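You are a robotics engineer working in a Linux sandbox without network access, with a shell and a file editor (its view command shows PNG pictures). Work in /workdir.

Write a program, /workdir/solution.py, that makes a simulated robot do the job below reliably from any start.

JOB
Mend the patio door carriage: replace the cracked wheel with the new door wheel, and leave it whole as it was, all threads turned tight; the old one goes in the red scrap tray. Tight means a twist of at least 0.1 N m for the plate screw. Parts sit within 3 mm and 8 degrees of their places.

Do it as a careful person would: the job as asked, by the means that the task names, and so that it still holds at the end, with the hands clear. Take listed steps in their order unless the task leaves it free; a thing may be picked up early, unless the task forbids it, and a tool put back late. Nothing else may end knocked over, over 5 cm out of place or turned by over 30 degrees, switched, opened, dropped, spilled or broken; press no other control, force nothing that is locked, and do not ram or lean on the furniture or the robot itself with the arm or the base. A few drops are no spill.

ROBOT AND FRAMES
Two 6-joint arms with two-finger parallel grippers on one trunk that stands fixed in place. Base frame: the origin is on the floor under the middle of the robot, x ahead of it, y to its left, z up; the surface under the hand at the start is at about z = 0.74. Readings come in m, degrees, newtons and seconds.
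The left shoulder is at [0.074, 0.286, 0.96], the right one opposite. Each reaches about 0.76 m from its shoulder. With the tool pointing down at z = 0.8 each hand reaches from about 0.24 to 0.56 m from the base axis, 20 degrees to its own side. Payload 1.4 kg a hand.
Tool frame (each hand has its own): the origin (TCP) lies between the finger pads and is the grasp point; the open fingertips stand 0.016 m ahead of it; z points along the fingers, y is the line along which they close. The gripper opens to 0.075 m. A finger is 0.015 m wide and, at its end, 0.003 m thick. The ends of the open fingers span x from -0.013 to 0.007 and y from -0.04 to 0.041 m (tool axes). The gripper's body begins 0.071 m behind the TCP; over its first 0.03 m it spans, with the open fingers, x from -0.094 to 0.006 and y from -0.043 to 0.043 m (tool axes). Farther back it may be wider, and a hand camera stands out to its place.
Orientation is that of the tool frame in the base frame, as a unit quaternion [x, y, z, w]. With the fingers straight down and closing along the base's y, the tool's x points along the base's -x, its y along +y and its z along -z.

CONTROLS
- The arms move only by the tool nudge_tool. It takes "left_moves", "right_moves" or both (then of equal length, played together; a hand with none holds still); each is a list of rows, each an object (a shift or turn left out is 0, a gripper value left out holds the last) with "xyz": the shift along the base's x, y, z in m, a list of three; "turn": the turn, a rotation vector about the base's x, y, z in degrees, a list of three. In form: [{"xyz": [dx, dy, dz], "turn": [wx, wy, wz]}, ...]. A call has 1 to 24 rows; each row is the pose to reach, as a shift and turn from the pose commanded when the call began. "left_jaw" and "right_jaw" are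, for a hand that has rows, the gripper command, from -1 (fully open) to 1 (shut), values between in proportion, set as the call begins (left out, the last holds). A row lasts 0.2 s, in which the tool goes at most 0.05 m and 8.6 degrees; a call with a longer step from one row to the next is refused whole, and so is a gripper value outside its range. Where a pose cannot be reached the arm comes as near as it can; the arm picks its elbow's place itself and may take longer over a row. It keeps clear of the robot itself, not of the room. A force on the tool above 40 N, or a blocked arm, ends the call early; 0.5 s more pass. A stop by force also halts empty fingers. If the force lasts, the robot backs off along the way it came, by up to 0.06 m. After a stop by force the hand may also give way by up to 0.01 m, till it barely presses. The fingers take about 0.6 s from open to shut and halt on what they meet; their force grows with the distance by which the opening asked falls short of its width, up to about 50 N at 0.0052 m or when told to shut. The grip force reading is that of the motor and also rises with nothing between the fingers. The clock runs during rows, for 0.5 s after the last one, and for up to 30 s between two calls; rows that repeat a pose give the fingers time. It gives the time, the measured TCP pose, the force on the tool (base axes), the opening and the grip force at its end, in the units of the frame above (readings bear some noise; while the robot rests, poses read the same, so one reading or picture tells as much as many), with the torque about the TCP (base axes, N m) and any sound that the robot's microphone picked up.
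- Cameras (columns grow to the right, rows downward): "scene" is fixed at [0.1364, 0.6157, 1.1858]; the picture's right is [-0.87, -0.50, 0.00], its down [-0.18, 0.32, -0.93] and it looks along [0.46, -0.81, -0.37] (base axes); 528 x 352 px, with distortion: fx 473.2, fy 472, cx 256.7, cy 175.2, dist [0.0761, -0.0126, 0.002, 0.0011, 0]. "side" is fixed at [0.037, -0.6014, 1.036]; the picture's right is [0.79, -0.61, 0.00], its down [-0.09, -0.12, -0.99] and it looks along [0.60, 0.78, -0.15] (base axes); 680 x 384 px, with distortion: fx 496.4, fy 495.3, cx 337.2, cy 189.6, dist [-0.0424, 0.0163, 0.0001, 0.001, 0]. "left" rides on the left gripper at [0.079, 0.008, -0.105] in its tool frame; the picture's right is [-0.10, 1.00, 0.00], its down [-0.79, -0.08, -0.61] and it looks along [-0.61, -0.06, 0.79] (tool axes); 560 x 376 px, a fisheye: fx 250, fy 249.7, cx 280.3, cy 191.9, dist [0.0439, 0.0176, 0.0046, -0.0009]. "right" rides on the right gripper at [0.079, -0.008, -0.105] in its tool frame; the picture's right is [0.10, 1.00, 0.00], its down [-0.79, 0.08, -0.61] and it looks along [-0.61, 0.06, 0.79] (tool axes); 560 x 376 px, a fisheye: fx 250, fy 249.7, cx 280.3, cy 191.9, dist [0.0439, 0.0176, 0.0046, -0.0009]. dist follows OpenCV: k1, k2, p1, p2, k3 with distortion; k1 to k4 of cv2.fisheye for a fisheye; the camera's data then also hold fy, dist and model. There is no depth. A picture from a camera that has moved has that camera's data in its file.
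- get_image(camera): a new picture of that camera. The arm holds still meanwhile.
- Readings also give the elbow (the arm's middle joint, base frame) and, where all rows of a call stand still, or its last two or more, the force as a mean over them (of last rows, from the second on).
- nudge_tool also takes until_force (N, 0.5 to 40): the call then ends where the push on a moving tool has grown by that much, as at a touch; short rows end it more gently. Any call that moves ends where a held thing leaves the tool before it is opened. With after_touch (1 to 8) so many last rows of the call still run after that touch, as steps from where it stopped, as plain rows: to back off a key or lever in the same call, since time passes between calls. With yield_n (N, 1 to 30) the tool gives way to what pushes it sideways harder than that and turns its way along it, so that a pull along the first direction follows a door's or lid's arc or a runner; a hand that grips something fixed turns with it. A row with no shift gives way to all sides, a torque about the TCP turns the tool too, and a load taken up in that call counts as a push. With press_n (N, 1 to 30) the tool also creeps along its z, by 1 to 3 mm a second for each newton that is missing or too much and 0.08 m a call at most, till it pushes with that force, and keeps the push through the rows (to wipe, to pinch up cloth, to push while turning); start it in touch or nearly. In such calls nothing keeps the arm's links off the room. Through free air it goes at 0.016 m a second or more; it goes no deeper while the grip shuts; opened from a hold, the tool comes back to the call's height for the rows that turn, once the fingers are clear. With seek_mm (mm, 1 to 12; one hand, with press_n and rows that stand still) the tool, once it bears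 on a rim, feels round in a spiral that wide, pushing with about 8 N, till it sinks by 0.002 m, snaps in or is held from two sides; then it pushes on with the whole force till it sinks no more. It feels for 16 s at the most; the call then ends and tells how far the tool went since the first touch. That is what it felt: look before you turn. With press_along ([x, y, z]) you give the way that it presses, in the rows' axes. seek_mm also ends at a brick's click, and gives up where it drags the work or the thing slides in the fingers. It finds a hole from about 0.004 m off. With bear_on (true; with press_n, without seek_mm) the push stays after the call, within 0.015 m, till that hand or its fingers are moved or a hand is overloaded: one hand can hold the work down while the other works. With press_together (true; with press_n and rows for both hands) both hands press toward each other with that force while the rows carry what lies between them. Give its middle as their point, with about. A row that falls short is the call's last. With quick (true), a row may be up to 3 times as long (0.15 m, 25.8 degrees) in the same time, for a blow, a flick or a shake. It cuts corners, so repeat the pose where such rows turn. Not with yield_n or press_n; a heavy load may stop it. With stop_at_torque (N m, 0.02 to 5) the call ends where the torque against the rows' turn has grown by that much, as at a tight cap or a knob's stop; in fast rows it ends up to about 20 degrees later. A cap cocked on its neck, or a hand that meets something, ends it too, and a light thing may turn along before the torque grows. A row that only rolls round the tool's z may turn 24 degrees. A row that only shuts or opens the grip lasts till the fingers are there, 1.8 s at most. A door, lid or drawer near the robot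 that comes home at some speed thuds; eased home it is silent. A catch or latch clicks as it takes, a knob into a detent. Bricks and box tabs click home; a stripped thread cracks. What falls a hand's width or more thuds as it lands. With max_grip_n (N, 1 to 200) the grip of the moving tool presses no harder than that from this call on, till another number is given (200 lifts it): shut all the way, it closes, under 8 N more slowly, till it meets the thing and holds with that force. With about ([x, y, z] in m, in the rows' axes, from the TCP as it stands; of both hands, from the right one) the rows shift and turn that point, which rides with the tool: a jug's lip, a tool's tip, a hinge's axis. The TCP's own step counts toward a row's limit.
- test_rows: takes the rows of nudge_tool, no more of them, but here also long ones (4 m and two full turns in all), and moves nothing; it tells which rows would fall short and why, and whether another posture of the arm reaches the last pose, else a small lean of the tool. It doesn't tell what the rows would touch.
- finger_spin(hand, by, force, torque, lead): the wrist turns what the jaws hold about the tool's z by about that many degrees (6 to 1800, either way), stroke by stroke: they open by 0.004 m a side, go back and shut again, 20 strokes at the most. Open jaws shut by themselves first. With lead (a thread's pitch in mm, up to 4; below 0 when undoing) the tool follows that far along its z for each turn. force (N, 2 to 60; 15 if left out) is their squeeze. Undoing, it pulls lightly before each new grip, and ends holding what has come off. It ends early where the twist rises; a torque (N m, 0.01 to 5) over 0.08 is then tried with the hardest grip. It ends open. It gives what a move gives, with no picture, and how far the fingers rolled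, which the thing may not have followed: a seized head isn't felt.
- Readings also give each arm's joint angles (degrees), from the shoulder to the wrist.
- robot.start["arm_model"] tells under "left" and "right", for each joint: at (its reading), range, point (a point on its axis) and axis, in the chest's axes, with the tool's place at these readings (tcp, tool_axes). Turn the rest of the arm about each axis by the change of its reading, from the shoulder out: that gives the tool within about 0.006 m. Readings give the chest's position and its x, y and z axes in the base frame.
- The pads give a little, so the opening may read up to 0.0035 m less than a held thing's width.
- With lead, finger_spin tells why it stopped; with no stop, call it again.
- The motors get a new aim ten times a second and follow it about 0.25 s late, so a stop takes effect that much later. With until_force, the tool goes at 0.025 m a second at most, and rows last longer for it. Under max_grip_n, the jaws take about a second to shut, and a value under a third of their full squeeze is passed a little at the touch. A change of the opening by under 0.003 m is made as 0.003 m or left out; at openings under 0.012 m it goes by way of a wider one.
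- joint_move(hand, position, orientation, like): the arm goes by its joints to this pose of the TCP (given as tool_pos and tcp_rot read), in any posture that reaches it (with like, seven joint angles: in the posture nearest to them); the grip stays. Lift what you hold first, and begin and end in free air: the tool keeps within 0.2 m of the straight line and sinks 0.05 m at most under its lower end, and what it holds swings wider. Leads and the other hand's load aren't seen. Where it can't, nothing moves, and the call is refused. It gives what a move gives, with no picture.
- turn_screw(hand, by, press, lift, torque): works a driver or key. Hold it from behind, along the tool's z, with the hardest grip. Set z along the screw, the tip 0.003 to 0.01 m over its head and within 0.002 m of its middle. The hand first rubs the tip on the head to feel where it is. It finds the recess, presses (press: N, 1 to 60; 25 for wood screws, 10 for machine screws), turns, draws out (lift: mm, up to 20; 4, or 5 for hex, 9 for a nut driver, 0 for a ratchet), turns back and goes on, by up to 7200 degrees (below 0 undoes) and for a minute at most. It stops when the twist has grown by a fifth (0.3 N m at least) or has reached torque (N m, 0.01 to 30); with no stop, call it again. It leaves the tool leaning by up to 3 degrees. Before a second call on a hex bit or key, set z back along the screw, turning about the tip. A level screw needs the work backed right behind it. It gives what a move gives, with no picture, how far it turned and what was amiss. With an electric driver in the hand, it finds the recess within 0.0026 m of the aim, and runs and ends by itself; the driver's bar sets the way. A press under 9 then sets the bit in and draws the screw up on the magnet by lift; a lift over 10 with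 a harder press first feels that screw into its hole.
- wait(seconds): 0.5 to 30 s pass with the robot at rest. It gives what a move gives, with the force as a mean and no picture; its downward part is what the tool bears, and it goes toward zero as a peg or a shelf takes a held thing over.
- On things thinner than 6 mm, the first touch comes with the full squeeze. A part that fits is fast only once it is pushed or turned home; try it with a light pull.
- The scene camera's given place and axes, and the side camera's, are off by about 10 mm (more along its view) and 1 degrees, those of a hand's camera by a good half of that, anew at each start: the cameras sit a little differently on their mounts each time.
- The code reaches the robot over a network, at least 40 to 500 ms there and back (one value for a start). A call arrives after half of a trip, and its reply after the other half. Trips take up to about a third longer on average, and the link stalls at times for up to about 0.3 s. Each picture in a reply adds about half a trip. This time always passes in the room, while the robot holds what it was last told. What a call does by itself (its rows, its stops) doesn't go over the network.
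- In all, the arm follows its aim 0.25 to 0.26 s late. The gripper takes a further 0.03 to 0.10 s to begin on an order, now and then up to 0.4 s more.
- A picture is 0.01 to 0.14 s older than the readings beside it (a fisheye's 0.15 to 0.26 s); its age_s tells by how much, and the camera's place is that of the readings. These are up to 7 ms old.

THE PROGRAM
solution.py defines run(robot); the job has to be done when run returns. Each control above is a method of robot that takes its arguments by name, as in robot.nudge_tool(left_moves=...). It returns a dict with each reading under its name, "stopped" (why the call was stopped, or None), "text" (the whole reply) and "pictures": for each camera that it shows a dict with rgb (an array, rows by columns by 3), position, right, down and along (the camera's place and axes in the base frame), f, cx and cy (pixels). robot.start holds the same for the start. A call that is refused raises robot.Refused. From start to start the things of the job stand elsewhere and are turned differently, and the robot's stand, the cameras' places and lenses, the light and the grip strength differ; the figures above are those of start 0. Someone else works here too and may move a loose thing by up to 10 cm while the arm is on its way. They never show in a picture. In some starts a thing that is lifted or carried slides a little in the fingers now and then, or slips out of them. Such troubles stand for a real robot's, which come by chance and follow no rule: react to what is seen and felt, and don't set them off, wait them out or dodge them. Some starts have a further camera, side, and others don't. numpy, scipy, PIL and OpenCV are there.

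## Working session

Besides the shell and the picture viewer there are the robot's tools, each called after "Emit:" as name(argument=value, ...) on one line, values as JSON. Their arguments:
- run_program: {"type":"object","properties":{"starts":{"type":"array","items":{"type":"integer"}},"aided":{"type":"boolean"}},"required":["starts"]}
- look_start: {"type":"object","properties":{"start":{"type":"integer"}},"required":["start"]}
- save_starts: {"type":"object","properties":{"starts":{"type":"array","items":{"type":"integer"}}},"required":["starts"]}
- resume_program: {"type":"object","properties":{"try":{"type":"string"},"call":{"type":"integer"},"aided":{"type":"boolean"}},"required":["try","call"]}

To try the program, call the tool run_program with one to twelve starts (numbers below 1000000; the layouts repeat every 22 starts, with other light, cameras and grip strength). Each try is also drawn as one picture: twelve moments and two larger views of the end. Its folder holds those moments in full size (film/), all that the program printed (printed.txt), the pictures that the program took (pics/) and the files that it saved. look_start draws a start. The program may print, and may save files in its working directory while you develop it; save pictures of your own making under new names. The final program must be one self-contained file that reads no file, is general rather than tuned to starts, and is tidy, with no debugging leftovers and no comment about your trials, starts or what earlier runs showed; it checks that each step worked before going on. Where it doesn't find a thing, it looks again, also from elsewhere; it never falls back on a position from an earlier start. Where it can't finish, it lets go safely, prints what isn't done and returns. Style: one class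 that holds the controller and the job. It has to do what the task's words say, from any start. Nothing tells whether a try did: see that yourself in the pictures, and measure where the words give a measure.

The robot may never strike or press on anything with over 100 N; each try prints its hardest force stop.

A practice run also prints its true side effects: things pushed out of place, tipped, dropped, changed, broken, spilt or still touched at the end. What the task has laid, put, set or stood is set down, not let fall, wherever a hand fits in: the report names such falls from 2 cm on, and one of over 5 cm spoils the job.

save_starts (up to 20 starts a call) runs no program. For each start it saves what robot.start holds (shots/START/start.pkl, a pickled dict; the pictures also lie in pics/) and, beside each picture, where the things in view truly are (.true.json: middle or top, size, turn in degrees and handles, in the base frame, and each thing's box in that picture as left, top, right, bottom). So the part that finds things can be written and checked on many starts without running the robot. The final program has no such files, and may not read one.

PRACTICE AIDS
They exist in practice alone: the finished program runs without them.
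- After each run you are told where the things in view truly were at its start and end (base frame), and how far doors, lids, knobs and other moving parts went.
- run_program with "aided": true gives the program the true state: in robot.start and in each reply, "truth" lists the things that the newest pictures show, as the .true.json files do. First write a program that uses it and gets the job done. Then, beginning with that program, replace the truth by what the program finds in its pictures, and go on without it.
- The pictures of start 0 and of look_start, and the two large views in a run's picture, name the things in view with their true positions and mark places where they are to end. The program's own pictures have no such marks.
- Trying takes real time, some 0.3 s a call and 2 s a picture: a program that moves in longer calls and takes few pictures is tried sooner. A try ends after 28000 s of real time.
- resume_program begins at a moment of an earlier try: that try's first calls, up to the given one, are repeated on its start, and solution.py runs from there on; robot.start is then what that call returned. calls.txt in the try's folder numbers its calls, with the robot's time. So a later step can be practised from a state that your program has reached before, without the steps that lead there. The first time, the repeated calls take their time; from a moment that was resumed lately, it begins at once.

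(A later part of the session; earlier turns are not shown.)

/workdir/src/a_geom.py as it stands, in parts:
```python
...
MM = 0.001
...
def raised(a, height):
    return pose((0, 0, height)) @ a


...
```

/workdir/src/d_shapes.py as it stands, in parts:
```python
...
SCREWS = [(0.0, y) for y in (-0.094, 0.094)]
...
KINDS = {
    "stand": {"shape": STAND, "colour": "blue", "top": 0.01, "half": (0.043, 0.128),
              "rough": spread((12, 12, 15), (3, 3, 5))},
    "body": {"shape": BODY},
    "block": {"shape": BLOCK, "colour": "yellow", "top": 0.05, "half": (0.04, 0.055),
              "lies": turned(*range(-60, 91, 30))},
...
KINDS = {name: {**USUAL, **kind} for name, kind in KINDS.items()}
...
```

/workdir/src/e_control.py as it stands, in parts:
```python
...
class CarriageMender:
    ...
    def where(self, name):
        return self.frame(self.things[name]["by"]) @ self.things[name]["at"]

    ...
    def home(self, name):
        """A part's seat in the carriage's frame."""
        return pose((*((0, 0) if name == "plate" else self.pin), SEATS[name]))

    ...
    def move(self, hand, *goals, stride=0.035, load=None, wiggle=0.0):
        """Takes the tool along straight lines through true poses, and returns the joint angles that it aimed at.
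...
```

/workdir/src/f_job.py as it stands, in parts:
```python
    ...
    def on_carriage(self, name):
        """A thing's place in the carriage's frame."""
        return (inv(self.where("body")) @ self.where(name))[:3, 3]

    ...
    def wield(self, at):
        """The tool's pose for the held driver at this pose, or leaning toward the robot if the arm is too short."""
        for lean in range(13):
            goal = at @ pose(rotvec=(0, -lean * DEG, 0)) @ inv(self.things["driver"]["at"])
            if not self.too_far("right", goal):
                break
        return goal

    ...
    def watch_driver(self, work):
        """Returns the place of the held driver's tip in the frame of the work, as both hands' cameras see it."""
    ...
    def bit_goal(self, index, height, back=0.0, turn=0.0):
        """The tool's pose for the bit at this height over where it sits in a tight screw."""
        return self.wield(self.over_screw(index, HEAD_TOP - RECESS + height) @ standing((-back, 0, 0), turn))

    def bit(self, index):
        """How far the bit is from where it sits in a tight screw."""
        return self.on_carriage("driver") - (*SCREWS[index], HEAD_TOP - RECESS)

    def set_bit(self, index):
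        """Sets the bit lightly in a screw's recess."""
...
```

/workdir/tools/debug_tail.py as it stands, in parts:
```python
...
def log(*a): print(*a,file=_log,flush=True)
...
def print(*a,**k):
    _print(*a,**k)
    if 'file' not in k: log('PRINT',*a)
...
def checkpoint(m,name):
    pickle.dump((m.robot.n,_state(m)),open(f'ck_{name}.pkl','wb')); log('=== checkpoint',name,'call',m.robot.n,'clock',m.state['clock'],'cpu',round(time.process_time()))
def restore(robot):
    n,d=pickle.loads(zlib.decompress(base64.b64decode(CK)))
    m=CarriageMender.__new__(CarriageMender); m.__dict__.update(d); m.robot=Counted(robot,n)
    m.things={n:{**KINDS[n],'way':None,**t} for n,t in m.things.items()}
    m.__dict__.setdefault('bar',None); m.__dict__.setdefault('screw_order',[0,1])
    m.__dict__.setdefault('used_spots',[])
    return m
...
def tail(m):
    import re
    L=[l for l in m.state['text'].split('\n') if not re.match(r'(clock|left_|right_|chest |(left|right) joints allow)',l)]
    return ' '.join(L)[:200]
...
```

```bash
cd /workdir; sed -n 1,290p src/e_control.py
```

```text
# ---------------------------------------------------------------- the controller and the job

HANDS = {"left": 1, "right": -1}
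OPEN = 0.075
STIFFNESS = np.array([80.0, 80, 80, 10, 10, 10])
SWINGS = np.linspace(1, 0, 11) * (-1) ** np.arange(11)
WIGGLE = np.array([0.6, 0.7, -1.0, 1.2, 1.2, 1.5]) * DEG
# What is learnt about each arm: joint zeros, shift and turn of its foot, sag per joint, the camera's seat
# on the gripper, and a passing rest that fades as the arm moves on.
ZEROS, FOOT, SAG, SEAT, REST = slice(0, 6), slice(6, 12), slice(12, 16), slice(16, 22), slice(22, 28)
REST_DOUBT = spread(0.8, 0.2)
FIRST_DOUBT = np.diag(np.concatenate([
    (np.array([1.2, 1.2, 1.2, 2.5, 2.5, 3.5]) * DEG) ** 2, np.diag(spread((35, 35, 12), (0.8, 0.8, 3))),
    (np.array([0.12, 0.15, 0.5, 0.5]) * DEG) ** 2, np.diag(spread(5, 0.4)), np.diag(REST_DOUBT)]))
# High poses from which the bench is searched: x, y to the hand's own side, z, yaw to the other side, and pitch.
LOOKOUTS = [(0.36, 0.13, 1.04, 0, 26), (0.36, 0.0, 1.03, 15, 26), (0.35, 0.32, 1.04, 15, 22),
            (0.3, 0.15, 0.99, 0, 8), (0.3, 0.0, 0.99, 45, 14), (0.3, 0.33, 1.0, -20, 8),
            (0.45, 0.12, 1.02, 5, 29), (0.42, 0.0, 1.0, 25, 30), (0.42, 0.34, 1.04, -10, 28)]
# Close poses from which the carriage is inspected: place in its frame, yaw and pitch.
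CLOSE_LOOKS = [((-0.05, -0.02, 0.12), 40, 10), ((-0.06, -0.02, 0.13), -10, 35)]
# Ways to hold a thing, as hand and pitch, the best first: for fitting a part, for merely moving it,
# for standing a fallen driver up, and for merely moving that.
FINE_WAYS = [("right", pitch) for pitch in (10, 16, 22, 28)]
ALL_WAYS = [(hand, pitch) for pitch in (14, 24, 32, 35, 38, 41, 44, 50, 56) for hand in ("right", "left")]
RIGHTING_WAYS = [("right", pitch) for pitch in (54, 48, 60, 66)]
LYING_WAYS = [(hand, pitch) for pitch in (90, -90, 105, 75, -75, 120, -120, 60, -60, 130, 138, 144, 150)
              for hand in ("right", "left")]
# The room wanted round the hand beyond a cushion, from ample to scant. Plans are made without the last.
MARGINS = (5 * MM, 1 * MM, -2 * MM, -5 * MM)
# Where a part that doesn't drop over its pin is tried in turn.
SEARCH = np.array([(0, 0), (-1.5, 0), (1.5, 0), (0, -1.8), (0, 1.8), (-3, 0), (-2, -2), (-2, 2), (2, 2), (2, -2)]) * MM
UNDO, TIGHTEN = 1, -1
NOWHERE = standing((2, 0, 0))


def pinch(name, pitch):
    """The tool's pose in a thing's frame, at a pitch in degrees: low on both sides of a part, or on the driver's handle.

    A pitch below 0 takes the handle with the hand rolled over.
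    """
    if name == "driver":
        return hand_pose((-0.006, 0, 0.164), np.pi * (pitch < 0), pitch * DEG)
    tips = (-0.005 * np.cos(2 * pitch * DEG), 0, KINDS[name]["tips"] * (2 if pitch > 30 and "wheel" in name else 1))
    return hand_pose(tips, 0, pitch * DEG) @ pose((-0.0055, 0, -0.016))


def bar_pinch(way, back):
    """The tool's pose, in the driver's frame, with one finger on the bar's end and the other on the handle."""
    slant = pose(rotvec=(0, 0, way * 18 * DEG))
    return hand_pose((0, 0.008, 0.1042), -90 * DEG, 100 * DEG) @ slant @ pose((0, 0, -back))


class Trouble(Exception):
    """A step went wrong; another go may mend it. lost names a thing that has to be found anew."""

    def __init__(self, what, lost=None):
        super().__init__(what)
        self.lost = lost


class Unfinished(Exception):
    """A step could not be done."""


class CarriageMender:
    def __init__(self, robot):
        self.robot = robot
        self.arms = {hand: make_arm(robot.start, hand) for hand in HANDS}
        self.state, self.angles, self.things = {}, {}, {}
        self.note(robot.start)
        self.sent = {hand: self.reading(hand) for hand in HANDS}
        self.bias = {hand: np.zeros(6) for hand in HANDS}
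        self.load = {hand: 0.0 for hand in HANDS}
        self.mount = {hand: inv(self.arms[hand]["tool"]) @ make_view(robot.start["pictures"][hand])["read"]
                      for hand in HANDS}
        self.learnt = {hand: np.zeros(len(FIRST_DOUBT)) for hand in HANDS}
        self.doubt = {hand: FIRST_DOUBT.copy() for hand in HANDS}
        self.last_angles = {hand: self.arms[hand]["home"] for hand in HANDS}
        self.bare = np.zeros(bench_grid(0, 0.01).shape[:2], bool)
        self.used_spots, self.pin, self.bar = [], None, None
        self.screw_rise, self.screw_order = [0.0, 0.0], [0, 1]

    # ------------------------------------------------------------ where the hands truly are

    def reading(self, hand):
        return pose(self.state[hand + "_tool_pos"], Rotation.from_quat(self.state[hand + "_tcp_rot"]).as_rotvec())

    def width(self, hand):
        return self.state[hand + "_width"]

    def true_tool(self, hand, angles, learnt=None):
        """The tool's true pose at these joint readings."""
        learnt = self.learnt[hand] if learnt is None else learnt
        arm = self.arms[hand]
        tool, jacobian, points = forward(arm, angles)
        weights = ((2, points[1:3].mean(0), 1.4), (3, points[2:4].mean(0), 1.0), (4, points[3], 0.4),
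                   (6, apply(tool, (-0.04, 0, -0.12)), 1.0), (6, tool[:3, 3], self.load[hand] / 9.8))
        torques = np.zeros(6)
        for count, centre, mass in weights:
            lever = centre - points[:count]
            torques[:count] += 9.8 * mass * (lever[:, 0] * jacobian[4, :count] - lever[:, 1] * jacobian[3, :count])
        bent = angles + learnt[ZEROS]
        bent[1:5] += learnt[SAG] * (torques[1:5] - (9, 4.5, 0, 0))
        return moved(twist(learnt[FOOT], arm["points"][0]) @ forward(arm, bent)[0], learnt[REST])

    def seat(self, hand, learnt=None):
        """The camera's true pose in the tool's frame."""
        return moved(self.mount[hand], (self.learnt[hand] if learnt is None else learnt)[SEAT])

    def tool(self, hand):
        return self.true_tool(hand, self.angles[hand])

    def posture(self, hand, goal):
        """The joint readings at which the tool truly stands at the goal, or as near as it can."""
        wanted, angles = goal, None
        for _ in range(5):
            angles = solve(self.arms[hand], wanted, angles)
            wanted = moved(forward(self.arms[hand], angles)[0], gap(goal, self.true_tool(hand, angles)))
        return angles

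    def room(self, hand, *goals):
        """The least room that the joints have left at these poses, in degrees; below 0 if one is out of reach."""
        postures = [self.posture(hand, goal) for goal in goals]
        return min(joint_room(self.arms[hand], angles) - norm(gap(goal, self.true_tool(hand, angles))) / MM
                   for goal, angles in zip(goals, postures))

    def bearing(self, hand, at):
        """The direction in which a place lies from the hand's shoulder."""
        away = at[:3, 3] - self.arms[hand]["points"][0]
        return np.arctan2(away[1], away[0])

    def too_far(self, hand, goal):
        return self.posture(hand, goal)[2] < BENT + 2 * DEG

    def learn(self, hand, slopes, expected, step, doubt):
        """Takes in a measured twist that depends, by these slopes, on what is learnt."""
        gain = self.doubt[hand] @ slopes.T @ np.linalg.inv(expected)
        self.learnt[hand] = self.learnt[hand] + gain @ step
        self.doubt[hand] = self.doubt[hand] - gain @ (expected - doubt) @ gain.T

    # ------------------------------------------------------------ where the things are
    # A thing's pose "at" is given in the frame of what carries it, "by": a hand, another thing, or None.

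    def add(self, name, at, by=None):
        self.things[name] = dict(KINDS[name], at=at, by=by, way=None)

    def frame(self, by):
        return np.eye(4) if by is None else self.tool(by) if by in HANDS else self.where(by)

    def where(self, name):
        return self.frame(self.things[name]["by"]) @ self.things[name]["at"]

    def put(self, name, at, by):
        """Notes that a thing stands at this pose of the base frame, and what carries it."""
        self.things[name].update(at=inv(self.frame(by)) @ at, by=by)

    def held(self, hand):
        return next((name for name, thing in self.things.items() if thing["by"] == hand), None)

    def family(self, name):
        """A thing and all that rides on it."""
        return [name] + [each for child, thing in self.things.items() if thing["by"] == name
                         for each in self.family(child)]

    def whole_shape(self, name):
        back = inv(self.where(name))
        return [piece for each in self.family(name) for piece in placed(self.things[each]["shape"], back @ self.where(each))]

    # ------------------------------------------------------------ seeing

    def snap(self, hand):
        """A view from the hand's camera at rest, posed by what is learnt so far."""
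        for _ in range(3):
            view = make_view(self.robot.get_image(camera=hand)["pictures"][hand])
            read = view["read"] @ inv(self.mount[hand])
            if norm(gap(read, self.reading(hand))[:3]) < 2.5 * MM:
                break
            self.pause(0.5)
        self.angles[hand] = solve(self.arms[hand], read, self.angles[hand], 0)
        view["hand"], view["angles"] = hand, self.angles[hand]
        view["grippers"] = [(gripper_solids(round(self.width(each) / MM)), inv(self.tool(hand)) @ self.tool(each),
                             (1.5 if each == hand else 10) * MM) for each in HANDS]
        keep = np.exp(-norm(view["angles"] - self.last_angles[hand]) / (40 * DEG) - 0.05)
        fade = np.ones(len(FIRST_DOUBT))
        fade[REST] = keep
        self.learnt[hand] = self.learnt[hand] * fade
        self.doubt[hand] = self.doubt[hand] * np.outer(fade, fade)
        self.doubt[hand][REST, REST] += (1 - keep ** 2) * REST_DOUBT
        self.last_angles[hand] = view["angles"]
        self.pose_view(view)
        log_view(self, view)
        return view

    def pose_view(self, view, but=None):
        """Sets the view's pose, and lets the grippers and all known things, but one and its riders, screen it."""
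        view["tool"] = self.true_tool(view["hand"], view["angles"])
        view["pose"] = view["tool"] @ self.seat(view["hand"])
        view["screens"] = [(shape, view["tool"] @ at, margin) for shape, at, margin in view["grippers"]]
        view["screens"] += [(thing["shape"], self.where(name), -0.25 * MM) for name, thing in self.things.items()
                            if name not in (self.family(but) if but else ())]

    def view_slopes(self, view, pivot):
        """How a thing seems to move in the view, as a twist about the pivot, with what is learnt."""
        hand, slopes, here = view["hand"], [], pose(pivot)
        for nudge in 1e-6 * np.eye(len(FIRST_DOUBT)):
            learnt = self.learnt[hand] + nudge
            camera = self.true_tool(hand, view["angles"], learnt) @ self.seat(hand, learnt)
            slopes.append(gap(camera @ inv(view["pose"]) @ here, here) / -1e-6)
        return np.array(slopes).T

    def find_seat(self, view, hand):
        """Learns how the camera sits on its gripper from the outline of the fingers."""
        own = dict(view, pose=self.seat(hand), screens=[])
        slopes = -np.eye(len(FIRST_DOUBT))[SEAT]
        expected = slopes @ self.doubt[hand] @ slopes.T
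        found = search([own], finger_outline(self.width(hand)), np.eye(4), expected, own["pose"][:3, 3], 4000, 8)
        log("seat", hand, round(found["share"], 2), fmt(found["step"]))
        if found["share"] > 0.55:
            self.learn(hand, slopes, expected, found["step"], found["doubt"])
        return found["share"] > 0.55

    def sight(self, view, name, own_doubt=None, near=None, share=0.42):
        """Finds a thing where it is thought to be, or near another pose, and tells whether it is there.

        What the thing's own doubt doesn't account for corrects the view and what is learnt about the arm.
        """
        hand, at, shape = view["hand"], self.where(name), self.whole_shape(name)
        self.pose_view(view, name)
        pivot = at[:3, 3]
        slopes = self.view_slopes(view, pivot)
        own_doubt = np.zeros((6, 6)) if own_doubt is None else own_doubt
        expected = slopes @ self.doubt[hand] @ slopes.T + own_doubt
        found = fit([view], shape, at, expected, pivot, None if near is None else gap(near, at), (3, 2.5, 2, 1.5, 1.5))
        if near is None and (found["share"] < 0.6 or np.trace(expected[:3, :3]) > (3 * MM) ** 2):
            found = max(found, search([view], shape, at, expected * 2, pivot), key=lambda each: each["share"])
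        good = found["share"] > share and found["count"] > (15 if own_doubt.any() else 40)
        log("sight", hand, name, round(found["share"], 2), int(found["count"]), fmt(found["step"]), round(found["surprise"], 1))
        if good:
            if found["step"] @ np.linalg.solve(expected, found["step"]) > 30 and not own_doubt.any():
                jump = np.linalg.solve(slopes[:, REST], found["step"])
                self.doubt[hand][REST, REST] += np.outer(jump, jump) + REST_DOUBT
                expected = slopes @ self.doubt[hand] @ slopes.T
            found = fit([view], shape, at, expected / 3, pivot, found["step"], (1.5, 1.5))
            self.learn(hand, slopes, expected, found["step"], found["doubt"] * 3)
            self.put(name, moved(at, own_doubt @ np.linalg.solve(expected, found["step"])), self.things[name]["by"])
        self.pose_view(view)
        return good

    def refine(self, views, name, doubt, pivot=None, widen=(1,)):
        """Finds a thing in views whose poses are trusted, and tells whether it is there."""
        at, shape, best = self.where(name), self.whole_shape(name), None
        for view in views:
            self.pose_view(view, name)
        for factor in widen:
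            found = search(views, shape, at, doubt * factor ** 2, pivot, 500 * factor)
            best = found if best is None or found["share"] > best["share"] + 0.08 else best
            if best["share"] > 0.65:
                break
        good = best["share"] > 0.42 and best["count"] > 15
        log("refine", name, len(views), round(best["share"], 2), int(best["count"]), fmt(best["step"]), factor)
        if good:
            self.put(name, best["at"], self.things[name]["by"])
        return good

    def look(self, hand):
        """A view that is set right by the carriage, as far as it shows that."""
        view = self.snap(hand)
        if self.edges_shown(view, "stand") > 90:
            self.sight(view, "stand")
        return view

    def edges_shown(self, view, name):
        """How many of a thing's edge points the view ought to show."""
        self.pose_view(view, name)
        return len(visible_edges(view, self.whole_shape(name), self.where(name))[0])

    def find_body(self, view):
        """The carriage has a little play in its stand."""
        self.pose_view(view, "body")
        found = fit([view], self.whole_shape("body"), self.where("body"), spread((0.5, 0.5, 0.01), (0.01, 0.01, 0.2)),
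                    reaches=(2, 1.5, 1.5))
        log("body", round(found["share"], 2), int(found["count"]), fmt(gap(found["at"], self.where("stand"))))
        if found["share"] > 0.42 and found["count"] > 40 and norm(gap(found["at"], self.where("stand"))[:3]) < 2.5 * MM:
            self.put("body", found["at"], "stand")
        self.pose_view(view)

    def find_held(self, view):
        """Finds how a thing sits in the hand whose camera took the view: it can slide and turn between the pads."""
```

```bash
cd /workdir; sed -n 290,560p src/e_control.py; cat tools/debug_tail.py; cat tools/build.sh tools/tt.sh
```

```text
        """Finds how a thing sits in the hand whose camera took the view: it can slide and turn between the pads."""
        name = self.held(view["hand"])
        self.pose_view(view)
        axes = np.kron(np.eye(2), view["tool"][:3, :3])
        doubt = axes @ spread((1.2, 0.5, 1.0), (0.3, 1.0, 0.4)) @ axes.T
        return self.refine([view], name, doubt, view["tool"][:3, 3], (1, 5))

    def screws_aside(self, view):
        """How far, on average, the screws that hang in the held plate are off the middles of their holes."""
        self.pose_view(view, "plate")
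        holes = [self.where("plate") @ pose((*xy, PLATE_THICK)) for xy in SCREWS]
        fits = [search([view], HEAD, hole, spread((1, 0.5, 0.01), 0.01)) for hole in holes]
        log("heads", [(round(each["share"], 2), fmt(each["step"])[:2]) for each in fits])
        return np.mean([(inv(hole) @ found["at"])[:2, 3] * (found["share"] > 0.5) for hole, found in zip(holes, fits)], 0)

    def spot(self, views, name):
        """Searches the views for a thing. Returns the pose at which it seems to stand, or None.

        A thing that may lie at any height has to show in all of the views at once.
        """
        kind, shape, best, most = KINDS[name], self.whole_shape(name), None, 0.0
        for view in views:
            self.pose_view(view, name)
        for view in views:
            some = views if len(kind["levels"]) > 1 else [view]
            places = [guess for level in kind["levels"] for guess in guesses(view, kind, level)]
            for guess, lie in product(places, kind["lies"]):
                found = search(some, shape, guess @ lie, kind["rough"], guess[:3, 3])
                whole = sum(len(visible_edges(dict(each, screens=[]), shape, found["at"])[0]) for each in some)
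                merit = found["share"] * np.sqrt(found["count"] / max(1, whole)) * found["count"] / (found["count"] + 15)
                log("spot", name, round(found["share"], 2), int(found["count"]), round(merit, 2), found["at"][:3, 3], round(heading(found["at"]) / DEG))
                if found["share"] > 0.55 and merit > max(most, 0.3):
                    best, most = found["at"], merit
            if most > 0.55:
                break
        return best

    def lookouts(self, hand):
        """Goes from one look-out to the next."""
        self.make_way(hand)
        for x, y, z, yaw, pitch in LOOKOUTS:
            self.travel(hand, hand_pose((x, y * HANDS[hand], z), -yaw * HANDS[hand] * DEG, pitch * DEG))
            yield

    def find(self, name, hand="right", views=()):
        """Finds a thing anywhere on the bench: in the given views, or else from the look-outs."""
        looks = (self.look(hand) for _ in self.lookouts(hand))
        count = 3 if name == "driver" else 1
        for some in chain([views], iter(lambda: list(islice(looks, count)), [])):
            seems = self.spot(some, name)
            if seems is not None:
                self.put(name, seems if name == "driver" else upright(seems, BENCH), None)
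                return
        raise Unfinished(f"the {name} is nowhere to be seen")

    def inspect(self):
        """Close views of the carriage from two sides."""
        self.make_way("right")
        views = []
        for xyz, yaw, pitch in CLOSE_LOOKS:
            self.travel("right", self.within_reach("right", self.where("stand") @ hand_pose(xyz, yaw * DEG, pitch * DEG)))
            views.append(self.look("right"))
        return views

    def home(self, name):
        """A part's seat in the carriage's frame."""
        return pose((*((0, 0) if name == "plate" else self.pin), SEATS[name]))

    def find_on_carriage(self, name):
        """Tells whether a part has come to rest on its seat, or anywhere else on the carriage."""
        views, shape, seat = self.inspect(), KINDS[name]["shape"], self.where("body") @ self.home(name)
        for view in views:
            self.pose_view(view, name)
        twins = [self.where(each) for each, thing in self.things.items() if each != name and thing["shape"] is shape]
        fits = [search(views, shape, seat, spread(1.5, 1.5))]
        fits += [search(views, shape, guess, spread((8, 8, 12), (9, 9, 6)))
                 for view in views for guess in guesses(view, KINDS[name], 0.025)]
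        log("on carriage", [(round(each["share"], 2), int(each["count"]), fmt(gap(each["at"], seat))) for each in fits])
        fits = [each for each in fits if each["share"] > (0.45 if norm(gap(each["at"], seat)[:3]) < 2 * MM else 0.56)
                and each["count"] > 20 and all(norm(gap(each["at"], twin)[:3]) > 0.008 for twin in twins)]
        if not fits:
            return False
        at = max(fits, key=lambda each: each["share"] * np.sqrt(each["count"]))["at"]
        if norm(gap(at, seat)[:3]) < 2 * MM:
            self.put(name, seat, "body")
        else:
            self.put(name, at, "stand" if at[2, 3] > BENCH + 0.006 else None)
        return True

    def find_in_block(self):
        """Tells whether the driver has dropped back into its hole."""
        self.travel("right", self.in_block(back=0.13) @ self.driver_grip())
        handle = apply(self.in_block(), [(0, 0, z) for z in np.linspace(0.12, 0.21, 10)])
        there = colours(self.look("right"), handle)["deep blue"].mean() > 0.25
        if there:
            self.put("driver", self.in_block(), "block")
        return there

    def find_again(self, name):
        """Finds a thing that was moved or has fallen, beginning with where it may have got caught."""
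        below = np.array([(*self.where(name)[:2, 3], BENCH)])
        near = {each: distance(below, KINDS[each]["shape"], self.where(each))[0] < 0.06 for each in ("stand", "block")}
        self.put(name, NOWHERE, None)
        if name == "driver":
            self.note_bar(None)
        if not (name in SEATS and near["stand"] and self.find_on_carriage(name)
                or name == "driver" and near["block"] and self.find_in_block()):
            self.find(name, "left" if self.held("left") else "right")

    # ------------------------------------------------------------ moving

    def note(self, reply):
        """Takes in a reply. The joint readings tell a tool's turn better than its own reading does."""
        self.state = reply
        for hand, arm in self.arms.items():
            angles = np.radians(reply[hand + "_joint angles"])[arm["used"]]
            tool, jacobian, _ = forward(arm, angles)
            error = gap(self.reading(hand), tool) * (1, 1, 1, 0.25, 0.25, 0.25)
            self.angles[hand] = angles + np.linalg.solve(jacobian.T @ jacobian + 1e-6 * np.eye(6), jacobian.T @ error)

    def pause(self, seconds):
        self.note(self.robot.wait(seconds=seconds))

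    def command(self, hand, angles):
        """The pose to ask for so that the soft joints come to these angles under their load."""
        give = forward(self.arms[hand], angles)[1][2] / STIFFNESS
        return forward(self.arms[hand], angles + self.bias[hand] + self.load[hand] * give)[0]

    def play(self, hand, poses, **options):
        """Sends poses, one a row, and leaves out those just out of reach. Returns why the arm stopped early, or None."""
        skip = 0
        while poses:
            steps = [gap(each, self.sent[hand]) for each in poses[:24]]
            if norm(steps[0][:3]) > 0.05 or norm(steps[0][3:]) > 8.5 * DEG:
                return "out of reach"
            rows = [{"xyz": step[:3].tolist(), "turn": np.degrees(step[3:]).tolist()} for step in steps]
            self.note(self.robot.nudge_tool(**{hand + "_moves": rows}, **options))
            short = re.search(r"out of reach.*?row (\d+)", self.state["text"])
            self.sent[hand] = self.command(hand, self.angles[hand]) if short else poses[len(rows) - 1]
            poses = poses[max(int(short[1]), 1) + skip if short else len(rows):]
            skip = 2 * skip + 1 if short else 0
            log_play(self, hand, rows, options)
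            if self.state["stopped"]:
                self.sent = {each: self.reading(each) for each in HANDS}
                return self.state["stopped"]
        return None

    def move(self, hand, *goals, stride=0.035, load=None, wiggle=0.0):
        """Takes the tool along straight lines through true poses, and returns the joint angles that it aimed at.

        load is the weight that the hand is to bear from now on; below 0 it presses down. A wiggle shakes every
        joint less and less at the end, so that friction leaves none of them off its aim.
        """
        self.load[hand] = self.load[hand] if load is None else load
        rows = [self.sent[hand]]
        for goal in goals:
            angles = self.posture(hand, goal)
            start, step = rows[-1], gap(self.command(hand, angles), rows[-1])
            count = int(np.ceil(1.3 * max(norm(step[:3]) / stride, norm(step[3:]) / (6 * DEG), 1e-6)))
            parts = np.arange(1, count + 1) / count
            rows += [moved(start, step * part) for part in parts - 0.3 * np.sin(2 * np.pi * parts) / (2 * np.pi)]
        rows += [self.command(hand, angles + wiggle * WIGGLE * part) for part in SWINGS] if wiggle else []
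        stopped = self.play(hand, rows[1:] + rows[-1:])
        name = self.held(hand)
        if name and self.width(hand) < KINDS[name]["width"] - 8 * MM:
            self.release(hand, None)
            raise Trouble(f"the {name} slipped out of the fingers", name)
        if stopped:
            raise Trouble(f"the arm stopped early: {stopped}")
        return angles

    def settle(self, hand, *goals, wiggle=0.8):
        """Moves in free air and comes to rest as exactly as it can."""
        angles = self.move(hand, *goals, wiggle=wiggle)
        there = self.command(hand, self.angles[hand])
        if norm(gap(there, self.sent[hand])[:3]) > 0.014:
            self.sent[hand] = there
        else:
            self.bias[hand] = self.bias[hand] + 0.5 * (angles - self.angles[hand]).clip(-2 * DEG, 2 * DEG)

    def align(self, hand, goal, point=(0, 0, 0), within=0.7 * MM):
        """Settles the tool till a point of it is, seen from above, where the goal has it. Tells whether it had to move."""
        for count in range(7):
            miss = norm((apply(self.tool(hand), point) - apply(goal, point)) * (1, 1, 0.4))
            log("   align", np.round((apply(self.tool(hand), point) - apply(goal, point)) / MM, 1))
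            if miss < within + max(0, count - 3) * 0.8 * MM:
                return count > 0
            self.settle(hand, goal)
        raise Trouble("the hand doesn't get to its place")

    def sink(self, hand, goal, stride=0.006, point=(0, 0, 0)):
        """Goes down to a goal without shaking, and makes up for what friction holds a point of the tool back."""
        aim, offset = goal, pose(point)
        for _ in range(3):
            self.move(hand, aim, stride=stride)
            lag = gap(goal @ offset, self.tool(hand) @ offset)
            log("   sink", fmt(lag))
            if lag[2] > -MM or norm(gap(aim @ offset, goal @ offset)[:3]) > 6 * MM:
                break
            aim = moved(aim @ offset, 0.7 * lag) @ inv(offset)
        return aim

    def clearance(self, hand, goal, width, but=None):
        """How far the hand, its forearm and its load would stay from the bench and all things but one."""
        points, wants = gripper_points(round(width / MM))
        wrist = apply(goal, (-0.044, 0, -0.24))
        forearm = wrist + np.arange(0, 0.25, 0.03)[:, None] * unit(self.arms[hand]["points"][1] - wrist)
        points, wants = np.vstack([apply(goal, points), forearm]), np.append(wants, np.full(len(forearm), 0.05))
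        name = self.held(hand)
        if name and name != but:
            load = apply(goal @ self.things[name]["at"], outer_points(self.things[name]["shape"]))
            points, wants = np.vstack([points, load]), np.append(wants, np.zeros(len(load)))
        gaps = [distance(points, thing["shape"], self.where(each)) for each, thing in self.things.items()
                if each not in (name, but)]
        return (np.min(gaps + [points[:, 2] - BENCH], 0) - wants).min()

    def within_reach(self, hand, goal):
        """The goal, drawn toward the shoulder if the arm is too short for it."""
        inward = unit((self.arms[hand]["points"][0] - goal[:3, 3]) * (1, 1, 0))
        for _ in range(12):
            if not self.too_far(hand, goal):
                break
            goal = pose(0.008 * inward) @ goal
        return goal

    def crossing(self, hand, start, goal):
        """Poses from one to another: just these two if the joints allow a straight line, else as the joints take it."""
        step = gap(goal, start)
        if norm(step[3:]) < 20 * DEG or self.room(hand, *(moved(start, step * part) for part in (0.25, 0.5, 0.75))) > 0:
            return [start, goal]
        postures = np.linspace(self.posture(hand, start), self.posture(hand, goal), 5)
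        return [start] + [self.true_tool(hand, angles) for angles in postures[1:-1]] + [goal]

    def travel(self, hand, goal, exactly=False):
        """Goes up, across and down to the goal, as low as what is in the way allows."""
        here, routes = self.tool(hand), []
        for lift in (0, 0.02, 0.04, 0.07, 0.1, 0.14, 0.19, 0.25):
            top = min(max(here[2, 3], goal[2, 3]) + lift, 1.1)
            route = self.crossing(hand, *(self.within_reach(hand, raised(end, top - end[2, 3])) for end in (here, goal)))
            least = min(self.clearance(hand, moved(a, gap(b, a) * part), self.width(hand)) for a, b in zip(route, route[1:])
                        for part in np.linspace(0, 1, 3 + int(norm(gap(b, a)[:3]) / 0.02)))
            routes.append((least, route + [goal]))
            if least > 0.014:
                break
        least, route = max(routes, key=lambda each: each[0])
        log("travel", hand, goal[:3, 3], "lift", lift, "least", round(least / MM), len(route))
        route = [end for end, after in zip(route, route[1:]) if min(norm(gap(end, each)) for each in (here, after)) > MM]
        (self.settle if exactly else self.move)(hand, *route, goal)

    def make_way(self, hand):
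        """Parks the other hand to its own side."""
        other = next(each for each in HANDS if each != hand)
        rest = hand_pose((0.29, 0.34 * HANDS[other], 1.03), -15 * DEG * HANDS[other], 15 * DEG)
        if norm(gap(rest, self.tool(other))[:3]) > 0.06:
            self.travel(other, rest)

    def grip(self, hand, width, force=200):
        """Sets the jaws to an opening, or with 0 shuts them with this force. Returns the opening."""
        rows = [self.sent[hand]] * (3 if width else 7)
        self.play(hand, rows, max_grip_n=force, **{hand + "_jaw": float(1 - 2 * min(width, OPEN) / OPEN)})
        return self.width(hand)

    def release(self, hand, by, spare=0.014):
        """Opens the hand. What it held is carried by something else from now on."""
        name = self.held(hand)
        self.put(name, self.where(name), by)
        self.things[name]["way"] = None
        self.load[hand] = 0.0
        self.grip(hand, KINDS[name]["width"] + spare)


import pickle, base64, zlib, traceback, time
np.set_printoptions(precision=4,suppress=True,linewidth=200)
def fmt(g): return np.round(np.r_[g[:3]/MM,g[3:]/DEG],1).tolist()
_log=open('log.txt','w')
def log(*a): print(*a,file=_log,flush=True)
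_print=print
def print(*a,**k):
    _print(*a,**k)
    if 'file' not in k: log('PRINT',*a)
class Counted:
    def __init__(s,robot,n=0): s.r=robot; s.n=n; s.start=robot.start; s.Refused=robot.Refused; s.last=robot.start; s.truth=robot.start.get('truth',[])
    def __getattr__(s,k):
        f=getattr(s.r,k)
        def g(**a):
            out=f(**a); s.n+=1; s.last=out; s.truth=out.get('truth',[])
            return out
        return g
def _state(m): 
    d={k:v for k,v in m.__dict__.items() if k not in('robot',)}
    d['state']={k:v for k,v in d['state'].items() if k!='pictures'}
    d['things']={n:{k:v for k,v in t.items() if k in('at','by','way') or (n,k)==('driver','shape')} for n,t in d['things'].items()}
    return d
def checkpoint(m,name):
    pickle.dump((m.robot.n,_state(m)),open(f'ck_{name}.pkl','wb')); log('=== checkpoint',name,'call',m.robot.n,'clock',m.state['clock'],'cpu',round(time.process_time()))
def restore(robot):
    n,d=pickle.loads(zlib.decompress(base64.b64decode(CK)))
    m=CarriageMender.__new__(CarriageMender); m.__dict__.update(d); m.robot=Counted(robot,n)
    m.things={n:{**KINDS[n],'way':None,**t} for n,t in m.things.items()}
    m.__dict__.setdefault('bar',None); m.__dict__.setdefault('screw_order',[0,1])
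    m.__dict__.setdefault('used_spots',[])
    return m
def log_view(m,view):
    log('snap',view['hand'],'v_%d'%m.robot.n)
    pickle.dump(({k:v for k,v in view.items() if k not in('edge maps','image','screens')},_state(m)),open(f'v_{m.robot.n}.pkl','wb'))
def tail(m):
    import re
    L=[l for l in m.state['text'].split('\n') if not re.match(r'(clock|left_|right_|chest |(left|right) joints allow)',l)]
    return ' '.join(L)[:200]
def log_play(m,hand,rows,options):
    log('      play',m.robot.n,hand,len(rows),fmt(gap(m.command(hand,m.angles[hand]),m.sent[hand])),m.state[hand+'_wrist_force'],m.width(hand),m.state['stopped'] or '',options or '',tail(m))
def log_truth(m,what,*a):
    est=''
    for h in HANDS:
        n=m.held(h)
        if n: est+=f' {n}@{np.round(apply(inv(m.where("body")),m.where(n)[:3,3])/MM,1).tolist()}'
    log('>>',what,*a,est,tail(m))
    T=m.robot.truth
    b=[t for t in T if t['name']=='carriage body']
    if b: m.body_truth=np.array(b[0]['centre'][:2]+[BENCH])
    o=getattr(m,'body_truth',np.zeros(3))
    skip=('leaflet','red scrap tray')
    if T: log('      T',' | '.join(f"{t['name'][-7:] if t['name'][:3]!='way' else 'bar'} {np.round((np.array(t.get('pivot',t.get('centre')))-o)/MM).astype(int).tolist()} {t.get('tilt',t.get('now'))}" for t in T if t['name'] not in skip and 'centre' in t))
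def develop(robot,first=None,last=99):
    if 'CK' in globals(): m=restore(robot); first=m.next_step if first is None else first
    else:
        m=CarriageMender(Counted(robot)); first=0
    try:
        for i,(what,*step) in list(enumerate(m.steps()))[first:last]:
            log('#####',i,what); m.attempt(*step); m.next_step=i+1; checkpoint(m,'%02d'%(i+1))
            if i==0:
                for n in ('stand','block','tray','new wheel','leaflet'): log(n,m.where(n)[:3,3],round(heading(m.where(n))/DEG))
    except Exception as e:
        print(traceback.format_exc()[-400:] if not isinstance(e,Unfinished) else 'Unfinished: %s'%e)
        if isinstance(e,Unfinished): log('##### 99 let go'); m.let_go()
    return m
#!/bin/bash
# usage: build.sh experiment.py [checkpoint.pkl]
cd /workdir; cat src/[a-y]_*.py tools/debug_tail.py "$1" > solution.py
if [ -n "$2" ]; then python3 - "$2" >> solution.py <<'EOP'
import sys,zlib,base64,pickle
b=open(sys.argv[1],'rb').read()
print("\nCK=%r"%base64.b64encode(zlib.compress(b)))
print('resume at call',pickle.loads(b)[0],file=sys.stderr)
EOP
fi
python3 -m py_compile solution.py
d=$(ls -d /workdir/runs/* | tail -1); echo $d; grep -E "^TT|SUM" $d/log.txt | sed -E 's/, /,/g; s/\[\[0,94,46,0\],\[0,-94,46,0\]\].*/ok/' | cut -c1-${1:-200}
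```

```bash
cd /workdir; ls -t exp | head -12; ls runs/070_start64 | head -20; grep -l "turn_screw(" exp/*.py; tail -40 runs/070_start64/log.txt | cut -c1-260; cat runs/070_start64/calls.txt | tail -12 | cut -c1-200
```

```text
e43.py
e42.py
e41.py
e40.py
e39.py
e38.py
e37.py
e36.py
e35.py
e34.py
e33.py
e32.py
calls.txt
film
film.png
log.txt
pics
printed.txt
solution.py
v_116.pkl
v_119.pkl
v_120.pkl
v_123.pkl
v_124.pkl
v_128.pkl
v_129.pkl
v_131.pkl
v_132.pkl
v_138.pkl
v_139.pkl
v_155.pkl
v_158.pkl
exp/e5.py
   align [0.9 0.  1.5]
      play 164 right 13 [0.2, -0.1, 0.2, -0.1, -0.1, 0.2] [0.4, 0.9, -1.9] 0.0417   
   align [ 0.4 -0.3  0.2]
snap left v_165
sight left stand 0.56 196 [0.0, 0.1, 0.1, 0.0, 0.0, 0.0] 0.1
snap right v_166
sight right stand 0.57 269 [0.0, -0.5, 0.5, -0.1, 0.0, -0.1] 1.0
refine driver 2 0.62 214 [0.1, 0.1, 0.1, -0.0, 0.1, -0.0] 3
>> watched  driver@[0.4, -93.3, 59.1] 
      T r wheel [23, 181, 8] 0 | r wheel [-6, -40, 24] 0 | e plate [0, 0, 48] 0 | e screw [0, 94, 46] 0 | e screw [0, -94, 46] 0 | d wheel [-6, 40, 24] 0 | wdriver [0, -93, 213] 0 | bar [5, -91, 162] -0.005 | r shaft [1, -93, 60] 10265.7 | ge body [0, 0, 27] 0
   align [0.4 0.7 1.3]
>> over the screw  driver@[0.4, -93.3, 59.1] 
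      T r wheel [23, 181, 8] 0 | r wheel [-6, -40, 24] 0 | e plate [0, 0, 48] 0 | e screw [0, 94, 46] 0 | e screw [0, -94, 46] 0 | d wheel [-6, 40, 24] 0 | wdriver [0, -93, 213] 0 | bar [5, -91, 162] -0.005 | r shaft [1, -93, 60] 10265.7 | ge body [0, 0, 27] 0
      play 167 right 4 [0.2, 0.1, 1.1, -0.0, -0.1, 0.2] [1.2, 0.5, -3.2] 0.0417   
   sink [-0.4, -0.0, -1.1, 0.0, 0.1, -0.2]
      play 168 right 2 [0.1, 0.5, 1.8, 0.2, 0.0, 0.1] [-0.3, -0.2, -3.1] 0.0417   
   sink [0.1, -0.9, -1.0, -0.2, -0.1, 0.1]
>> down  driver@[-0.1, -93.1, 53.3] 
      T r wheel [23, 181, 8] 0 | r wheel [-6, -40, 24] 0 | e plate [0, 0, 48] 0 | e screw [0, 94, 46] 0 | e screw [0, -94, 46] 0 | d wheel [-6, 40, 24] 0 | wdriver [0, -93, 208] 0 | bar [5, -91, 158] -0.005 | r shaft [1, -93, 55] 10265.7 | ge body [0, 0, 27] 0
      play 169 right 3 [0.8, 0.7, 4.2, 0.3, -0.3, 0.1] [1.0, -0.8, -2.9] 0.0417   
>> rubbed  driver@[1.2, -92.4, 51.6] 
      T r wheel [23, 181, 8] 0 | r wheel [-6, -40, 24] 0 | e plate [0, 0, 48] 0 | e screw [0, 94, 46] 0 | e screw [0, -94, 46] 0 | d wheel [-6, 40, 24] 0 | wdriver [1, -93, 207] 0 | bar [6, -91, 156] -0.005 | r shaft [2, -92, 54] 10265.7 | ge body [0, 0, 27] 0
      play 170 right 2 [0.8, 0.9, 0.3, 0.3, -0.2, -0.0] [0.0, 0.0, -1.4] 0.0417   
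>> set in  driver@[1.4, -92.3, 51.9] 
      T r wheel [23, 181, 8] 0 | r wheel [-6, -40, 24] 0 | e plate [0, 0, 48] 0 | e screw [0, 94, 46] 0 | e screw [0, -94, 46] 0 | d wheel [-6, 40, 24] 0 | wdriver [1, -93, 207] 0 | bar [6, -91, 156] -0.005 | r shaft [2, -92, 54] 10265.7 | ge body [0, 0, 27] 0
snap left v_171
sight left stand 0.56 196 [-0.1, 0.4, 0.2, 0.0, 0.1, -0.1] 0.6
snap right v_172
sight right stand 0.56 274 [0.0, -0.4, 0.5, -0.1, 0.0, -0.0] 0.8
refine driver 2 0.61 212 [0.0, -0.0, -0.0, -0.0, 0.2, 0.1] 3
>> watched  driver@[1.2, -91.8, 52.8] 
      T r wheel [23, 181, 8] 0 | r wheel [-6, -40, 24] 0 | e plate [0, 0, 48] 0 | e screw [0, 94, 46] 0 | e screw [0, -94, 46] 0 | d wheel [-6, 40, 24] 0 | wdriver [1, -93, 207] 0 | bar [6, -91, 156] -0.005 | r shaft [2, -92, 54] 10265.7 | ge body [0, 0, 27] 0
PRINT Traceback (most recent call last):
  File "solution.py", line 1855, in run
    m.set_bit(index); S(m,'set')
    ~~~~~~~~~^^^^^^^
  File "solution.py", line 1649, in set_bit
    raise Trouble("the bit missed the recess")
<run_path>.Trouble: the bit missed the recess

161 360.2 s nudge_tool
162 360.4 s get_image
163 361.0 s get_image
164 365.5 s nudge_tool
165 365.6 s get_image
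166 366.2 s get_image
167 368.9 s nudge_tool
168 370.0 s nudge_tool
169 371.2 s nudge_tool
170 372.3 s nudge_tool
171 372.4 s get_image
172 373.0 s get_image
```

```bash
cd /workdir; cat exp/e36.py exp/e35.py | head -90; grep -E "^TT|^S |^SS" runs/070_start64/log.txt | cut -c1-220; echo; cat exp/e5.py | head -60; cat runs/070_start64/printed.txt | head -30
```

```text
def S(m,tag):
    o=m.body_truth
    T=m.robot.truth
    s=sorted([np.round((np.array(t['centre'])-o)/MM).astype(int).tolist()+[t.get('tilt')] for t in T if t['name']=='plate screw'],key=lambda s:s[1])
    sh=[(np.round((np.array(t['pivot'])-o)/MM).astype(int).tolist(),t['now']) for t in T if 'shaft' in t['name']]
    log('TT',tag,m.robot.n,np.round(m.on_carriage('driver')/MM,1),s,sh,m.state['right_wrist_force'],tail(m))
def run(robot):
    m=restore(robot); W=KINDS['driver']['weight']
    try:
        for index,press in ((1,5),(0,12)):
            m.set_bit(index); S(m,'set')
            m.move('right',m.bit_goal(index,m.bit(index)[2]),load=W-press,wiggle=0.2); S(m,'pressed')
            m.pause(1); S(m,'waited')
            h=m.bit(index)[2]
            m.move('right',m.bit_goal(index,h),load=W-1); S(m,'eased')
            for k in range(1,9):
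                m.move('right',m.bit_goal(index,h+k*0.0015),load=W,stride=0.0005); S(m,'up')
            m.move('right',m.bit_goal(index,0.03),stride=0.004); S(m,'off')
    except Exception: print(traceback.format_exc()[-600:])
def screws(m):
    o=m.body_truth
    S=sorted([np.round((np.array(t['centre'])-o)/MM).astype(int).tolist()+[t.get('tilt')] for t in m.robot.truth if t['name']=='plate screw'],key=lambda s:-s[1])
    P=[np.round((np.array(t['centre'])-o)/MM).astype(int).tolist()+[t.get('tilt')] for t in m.robot.truth if t['name']=='side plate']
    return P,S
def T(m,tag):
    log('TT',tag,m.robot.n,np.round(m.on_carriage('plate')/MM,1),*screws(m),tail(m))
def bad(m):
    P,S=screws(m)
    return len(S)<2 or any(np.hypot(s[0]-P[0][0],abs(s[1]-P[0][1])-94)>3.2 or s[3]>10 for s in S)
HANG=0.0475
def tips(m,aside):
    return (apply(inv(m.where('body'))@m.where('plate'),[(*xy,0) for xy in SCREWS])[:,:2]+aside-SCREWS)/MM
def over_threads(m,turn):
    aim=m.seat_goal('plate',turn,HANG)
    for k in range(8):
        m.move('right',pose(APPROACH)@aim,raised(aim,0.007),aim,stride=0.004)
        view=m.look('right'); m.find_body(view); m.find_held(view); aside=m.screws_aside(view)
        goal=m.seat_goal('plate',turn,HANG,-aside); miss=gap(goal,m.tool('right'))
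        T(m,'try %s %s'%(np.round(tips(m,aside),1).tolist(),fmt(miss)))
        if norm(tips(m,aside)).max()<0.5 and abs(miss[2])<1.5*MM: break
        aim=moved(aim,miss)
    return aim,aside
def run(robot):
    m=restore(robot); name='plate'; weight=2.7; rng=np.random.default_rng(SEED); n=0
    turn = heading(m.carry(name, FINE_WAYS, [m.where("body") @ m.home(name)])) - heading(m.where("body"))
    try:
        for k in range(COUNT):
            m.travel("right", m.seat_goal(name, turn, PIN_TOP + 0.022,rng.normal(size=2)*3*MM), exactly=True)
            view = m.look("right"); m.find_body(view); m.find_held(view); log_truth(m,'hover')
            aim,aside=over_threads(m,turn)
            if FINE:
                for d in (2,4,6,8):
                    m.move('right',raised(aim,-d*MM),stride=0.004); T(m,'down %s'%np.round(tips(m,aside),1).tolist())
            m.move('right',raised(aim,PLATE_SEAT-HANG),stride=0.004,load=weight); T(m,'down %s'%np.round(tips(m,aside),1).tolist())
            if bad(m): log('SUM BAD at',k); break
            n+=screws(m)[0][0][2]<52
            m.move("right", raised(aim,0.012), stride=0.004, load=weight+1); m.load['right']=weight
            if bad(m): T(m,'SUM BAD going up'); break
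    except Exception: print(traceback.format_exc()[-600:])
    log('SUM good descents',n)
APPROACH=(0.0,0.005,0.013); SEED=1; COUNT=4; FINE=True
TT set 139 [-1.  94.3 50.5] [[0, -94, 46, 0], [0, 94, 46, 0]] [([0, 94, 51], 10196.3)] [-0.4, -1.5, -1.7] 
TT pressed 140 [-0.8 93.3 49.3] [[0, -94, 46, 0], [0, 94, 46, 0]] [([0, 94, 51], 10265.7)] [-0.4, -0.5, 0.8] 
TT waited 141 [-0.8 93.2 49.3] [[0, -94, 46, 0], [0, 94, 46, 0]] [([0, 94, 51], 10265.7)] [-1.3, -1.1, 0.3] 
TT eased 142 [-1.3 92.9 49.9] [[0, -94, 46, 0], [0, 94, 46, 0]] [([0, 94, 51], 10265.7)] [3.5, 4.1, 0.2] 
TT up 144 [-1.  93.5 51.1] [[0, -94, 46, 0], [0, 94, 46, 0]] [([1, 95, 53], 10265.7)] [0.5, 0.3, -3.2] 
TT up 145 [-0.5 94.1 52.5] [[0, -94, 46, 0], [0, 94, 46, 0]] [([2, 95, 54], 10265.7)] [-0.3, -0.2, -2.8] 
TT up 146 [-0.5 94.  52.9] [[0, -94, 46, 0], [0, 94, 46, 0]] [([1, 95, 54], 10265.7)] [1.1, 0.8, -3.3] 
TT up 147 [-0.8 93.5 53.8] [[0, -94, 46, 0], [0, 94, 46, 0]] [([1, 95, 55], 10265.7)] [-0.3, -0.4, -3.7] 
TT up 148 [ 1.8 95.2 60.1] [[0, -94, 46, 0], [0, 94, 46, 0]] [([4, 97, 62], 10265.7)] [-1.1, -0.3, -3.2] 
TT up 149 [ 1.1 95.  60.4] [[0, -94, 46, 0], [0, 94, 46, 0]] [([3, 97, 62], 10265.7)] [-0.7, -0.3, -3.5] 
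TT up 150 [ 0.  94.6 61.3] [[0, -94, 46, 0], [0, 94, 46, 0]] [([2, 96, 63], 10265.7)] [-1.0, -1.0, -3.3] 
TT up 151 [ 1.1 94.7 63.2] [[0, -94, 46, 0], [0, 94, 46, 0]] [([3, 96, 65], 10265.7)] [-1.4, -0.7, -3.7] 
TT off 152 [-1.1 92.4 72.9] [[0, -94, 46, 0], [0, 94, 46, 0]] [([1, 94, 74], 10265.7)] [2.4, 1.3, -2.3] 

def tipat(m): return apply(inv(m.where('carriage')),m.where('driver')[:3,3])/MM
def run(robot):
    global SWINGS
    m=restore(robot); C=m.where('carriage')
    SWINGS=np.linspace(1,0,11)*(-1)**np.arange(11)
    def goal(z,k=0): return standing(apply(C,SCREWS[k]+(0,0,z)),15*DEG)@inv(m.things['driver']['at'])
    log('room',m.room('right',goal(.03)),m.room('right',goal(0)))
    m.move('left',hand_pose(apply(C,(-.02,.0,.11)),-60*DEG,45*DEG),settle=1)
    m.move('right',goal(.04),goal(.015),settle=1)
    v=m.snap('right'); m.sight(v,['carriage','strip']); m.find_held(v,'driver',spread(.5,(.3,1,.3))); keep(v,'r1'); tr(m,'shaft'); log(tipat(m))
    for k in range(3):
        m.move('right',goal(.009),settle=.8); log(tipat(m))
    v=m.snap('right'); m.sight(v,['carriage','strip']); keep(v,'r2'); tr(m,'shaft'); log(tipat(m))
    v=m.snap('left'); m.sight(v,['carriage','strip']); keep(v,'l2')
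    checkpoint(m,'hover')
    m.note(m.robot.turn_screw(hand='right',by=-3600,press=10,lift=4))
    log(m.state['text']); log(tipat(m))
    v=m.snap('left'); keep(v,'l3'); tr(m,'screw')
    v=m.snap('right'); keep(v,'r3')
Traceback (most recent call last):
  File "solution.py", line 1855, in run
    m.set_bit(index); S(m,'set')
    ~~~~~~~~~^^^^^^^
  File "solution.py", line 1649, in set_bit
    raise Trouble("the bit missed the recess")
<run_path>.Trouble: the bit missed the recess
```

```bash
cd /workdir; cat > exp/e44.py <<'EOF'
def screws(m):
    o=m.body_truth
    S=sorted([np.round((np.array(t['centre'])-o)/MM).astype(int).tolist()+[t.get('tilt')] for t in m.robot.truth if t['name']=='plate screw'],key=lambda s:s[1])
    P=[np.round((np.array(t['centre'])-o)/MM).astype(int).tolist()+[t.get('tilt')] for t in m.robot.truth if t['name']=='side plate']
    B=[np.round((np.array(t['pivot'])-o)/MM).astype(int).tolist()+[t['now']] for t in m.robot.truth if 'shaft' in t['name']]
    return P,S,B
def T(m,tag):
    log('TT',tag,m.robot.n,np.round(m.on_carriage('driver')/MM,1),*screws(m),tail(m))
def run(robot):
    m=restore(robot); W=KINDS['driver']['weight']
    try:
        m.things['plate']['at']=raised(m.home('plate'),0.002)
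        true=SCREWS[INDEX]; SCREWS[INDEX]=AT
        m.screw_rise[INDEX]=0.0052
        try: m.set_bit(INDEX)
        except Trouble as e: log('TT',e)
        T(m,'set')
        SCREWS[INDEX]=true
        h=m.bit(INDEX)[2]
        m.move('right',m.wield(m.where('driver')),load=W-4); T(m,'pressed')
        for k in range(4):
            m.move('right',m.bit_goal(INDEX,m.bit(INDEX)[2]),load=W-4,stride=0.002,wiggle=0.0 if k==0 else 0.2); T(m,'dragged')
            m.watch_driver('body'); T(m,'watched')
        checkpoint(m,'dragged')
    except Exception: print(traceback.format_exc()[-600:])
INDEX=1; AT=(0.003,0.090)
EOF
tools/build.sh exp/e44.py runs/080_start64/ck_armed.pkl
```

```text
resume at call 330
```

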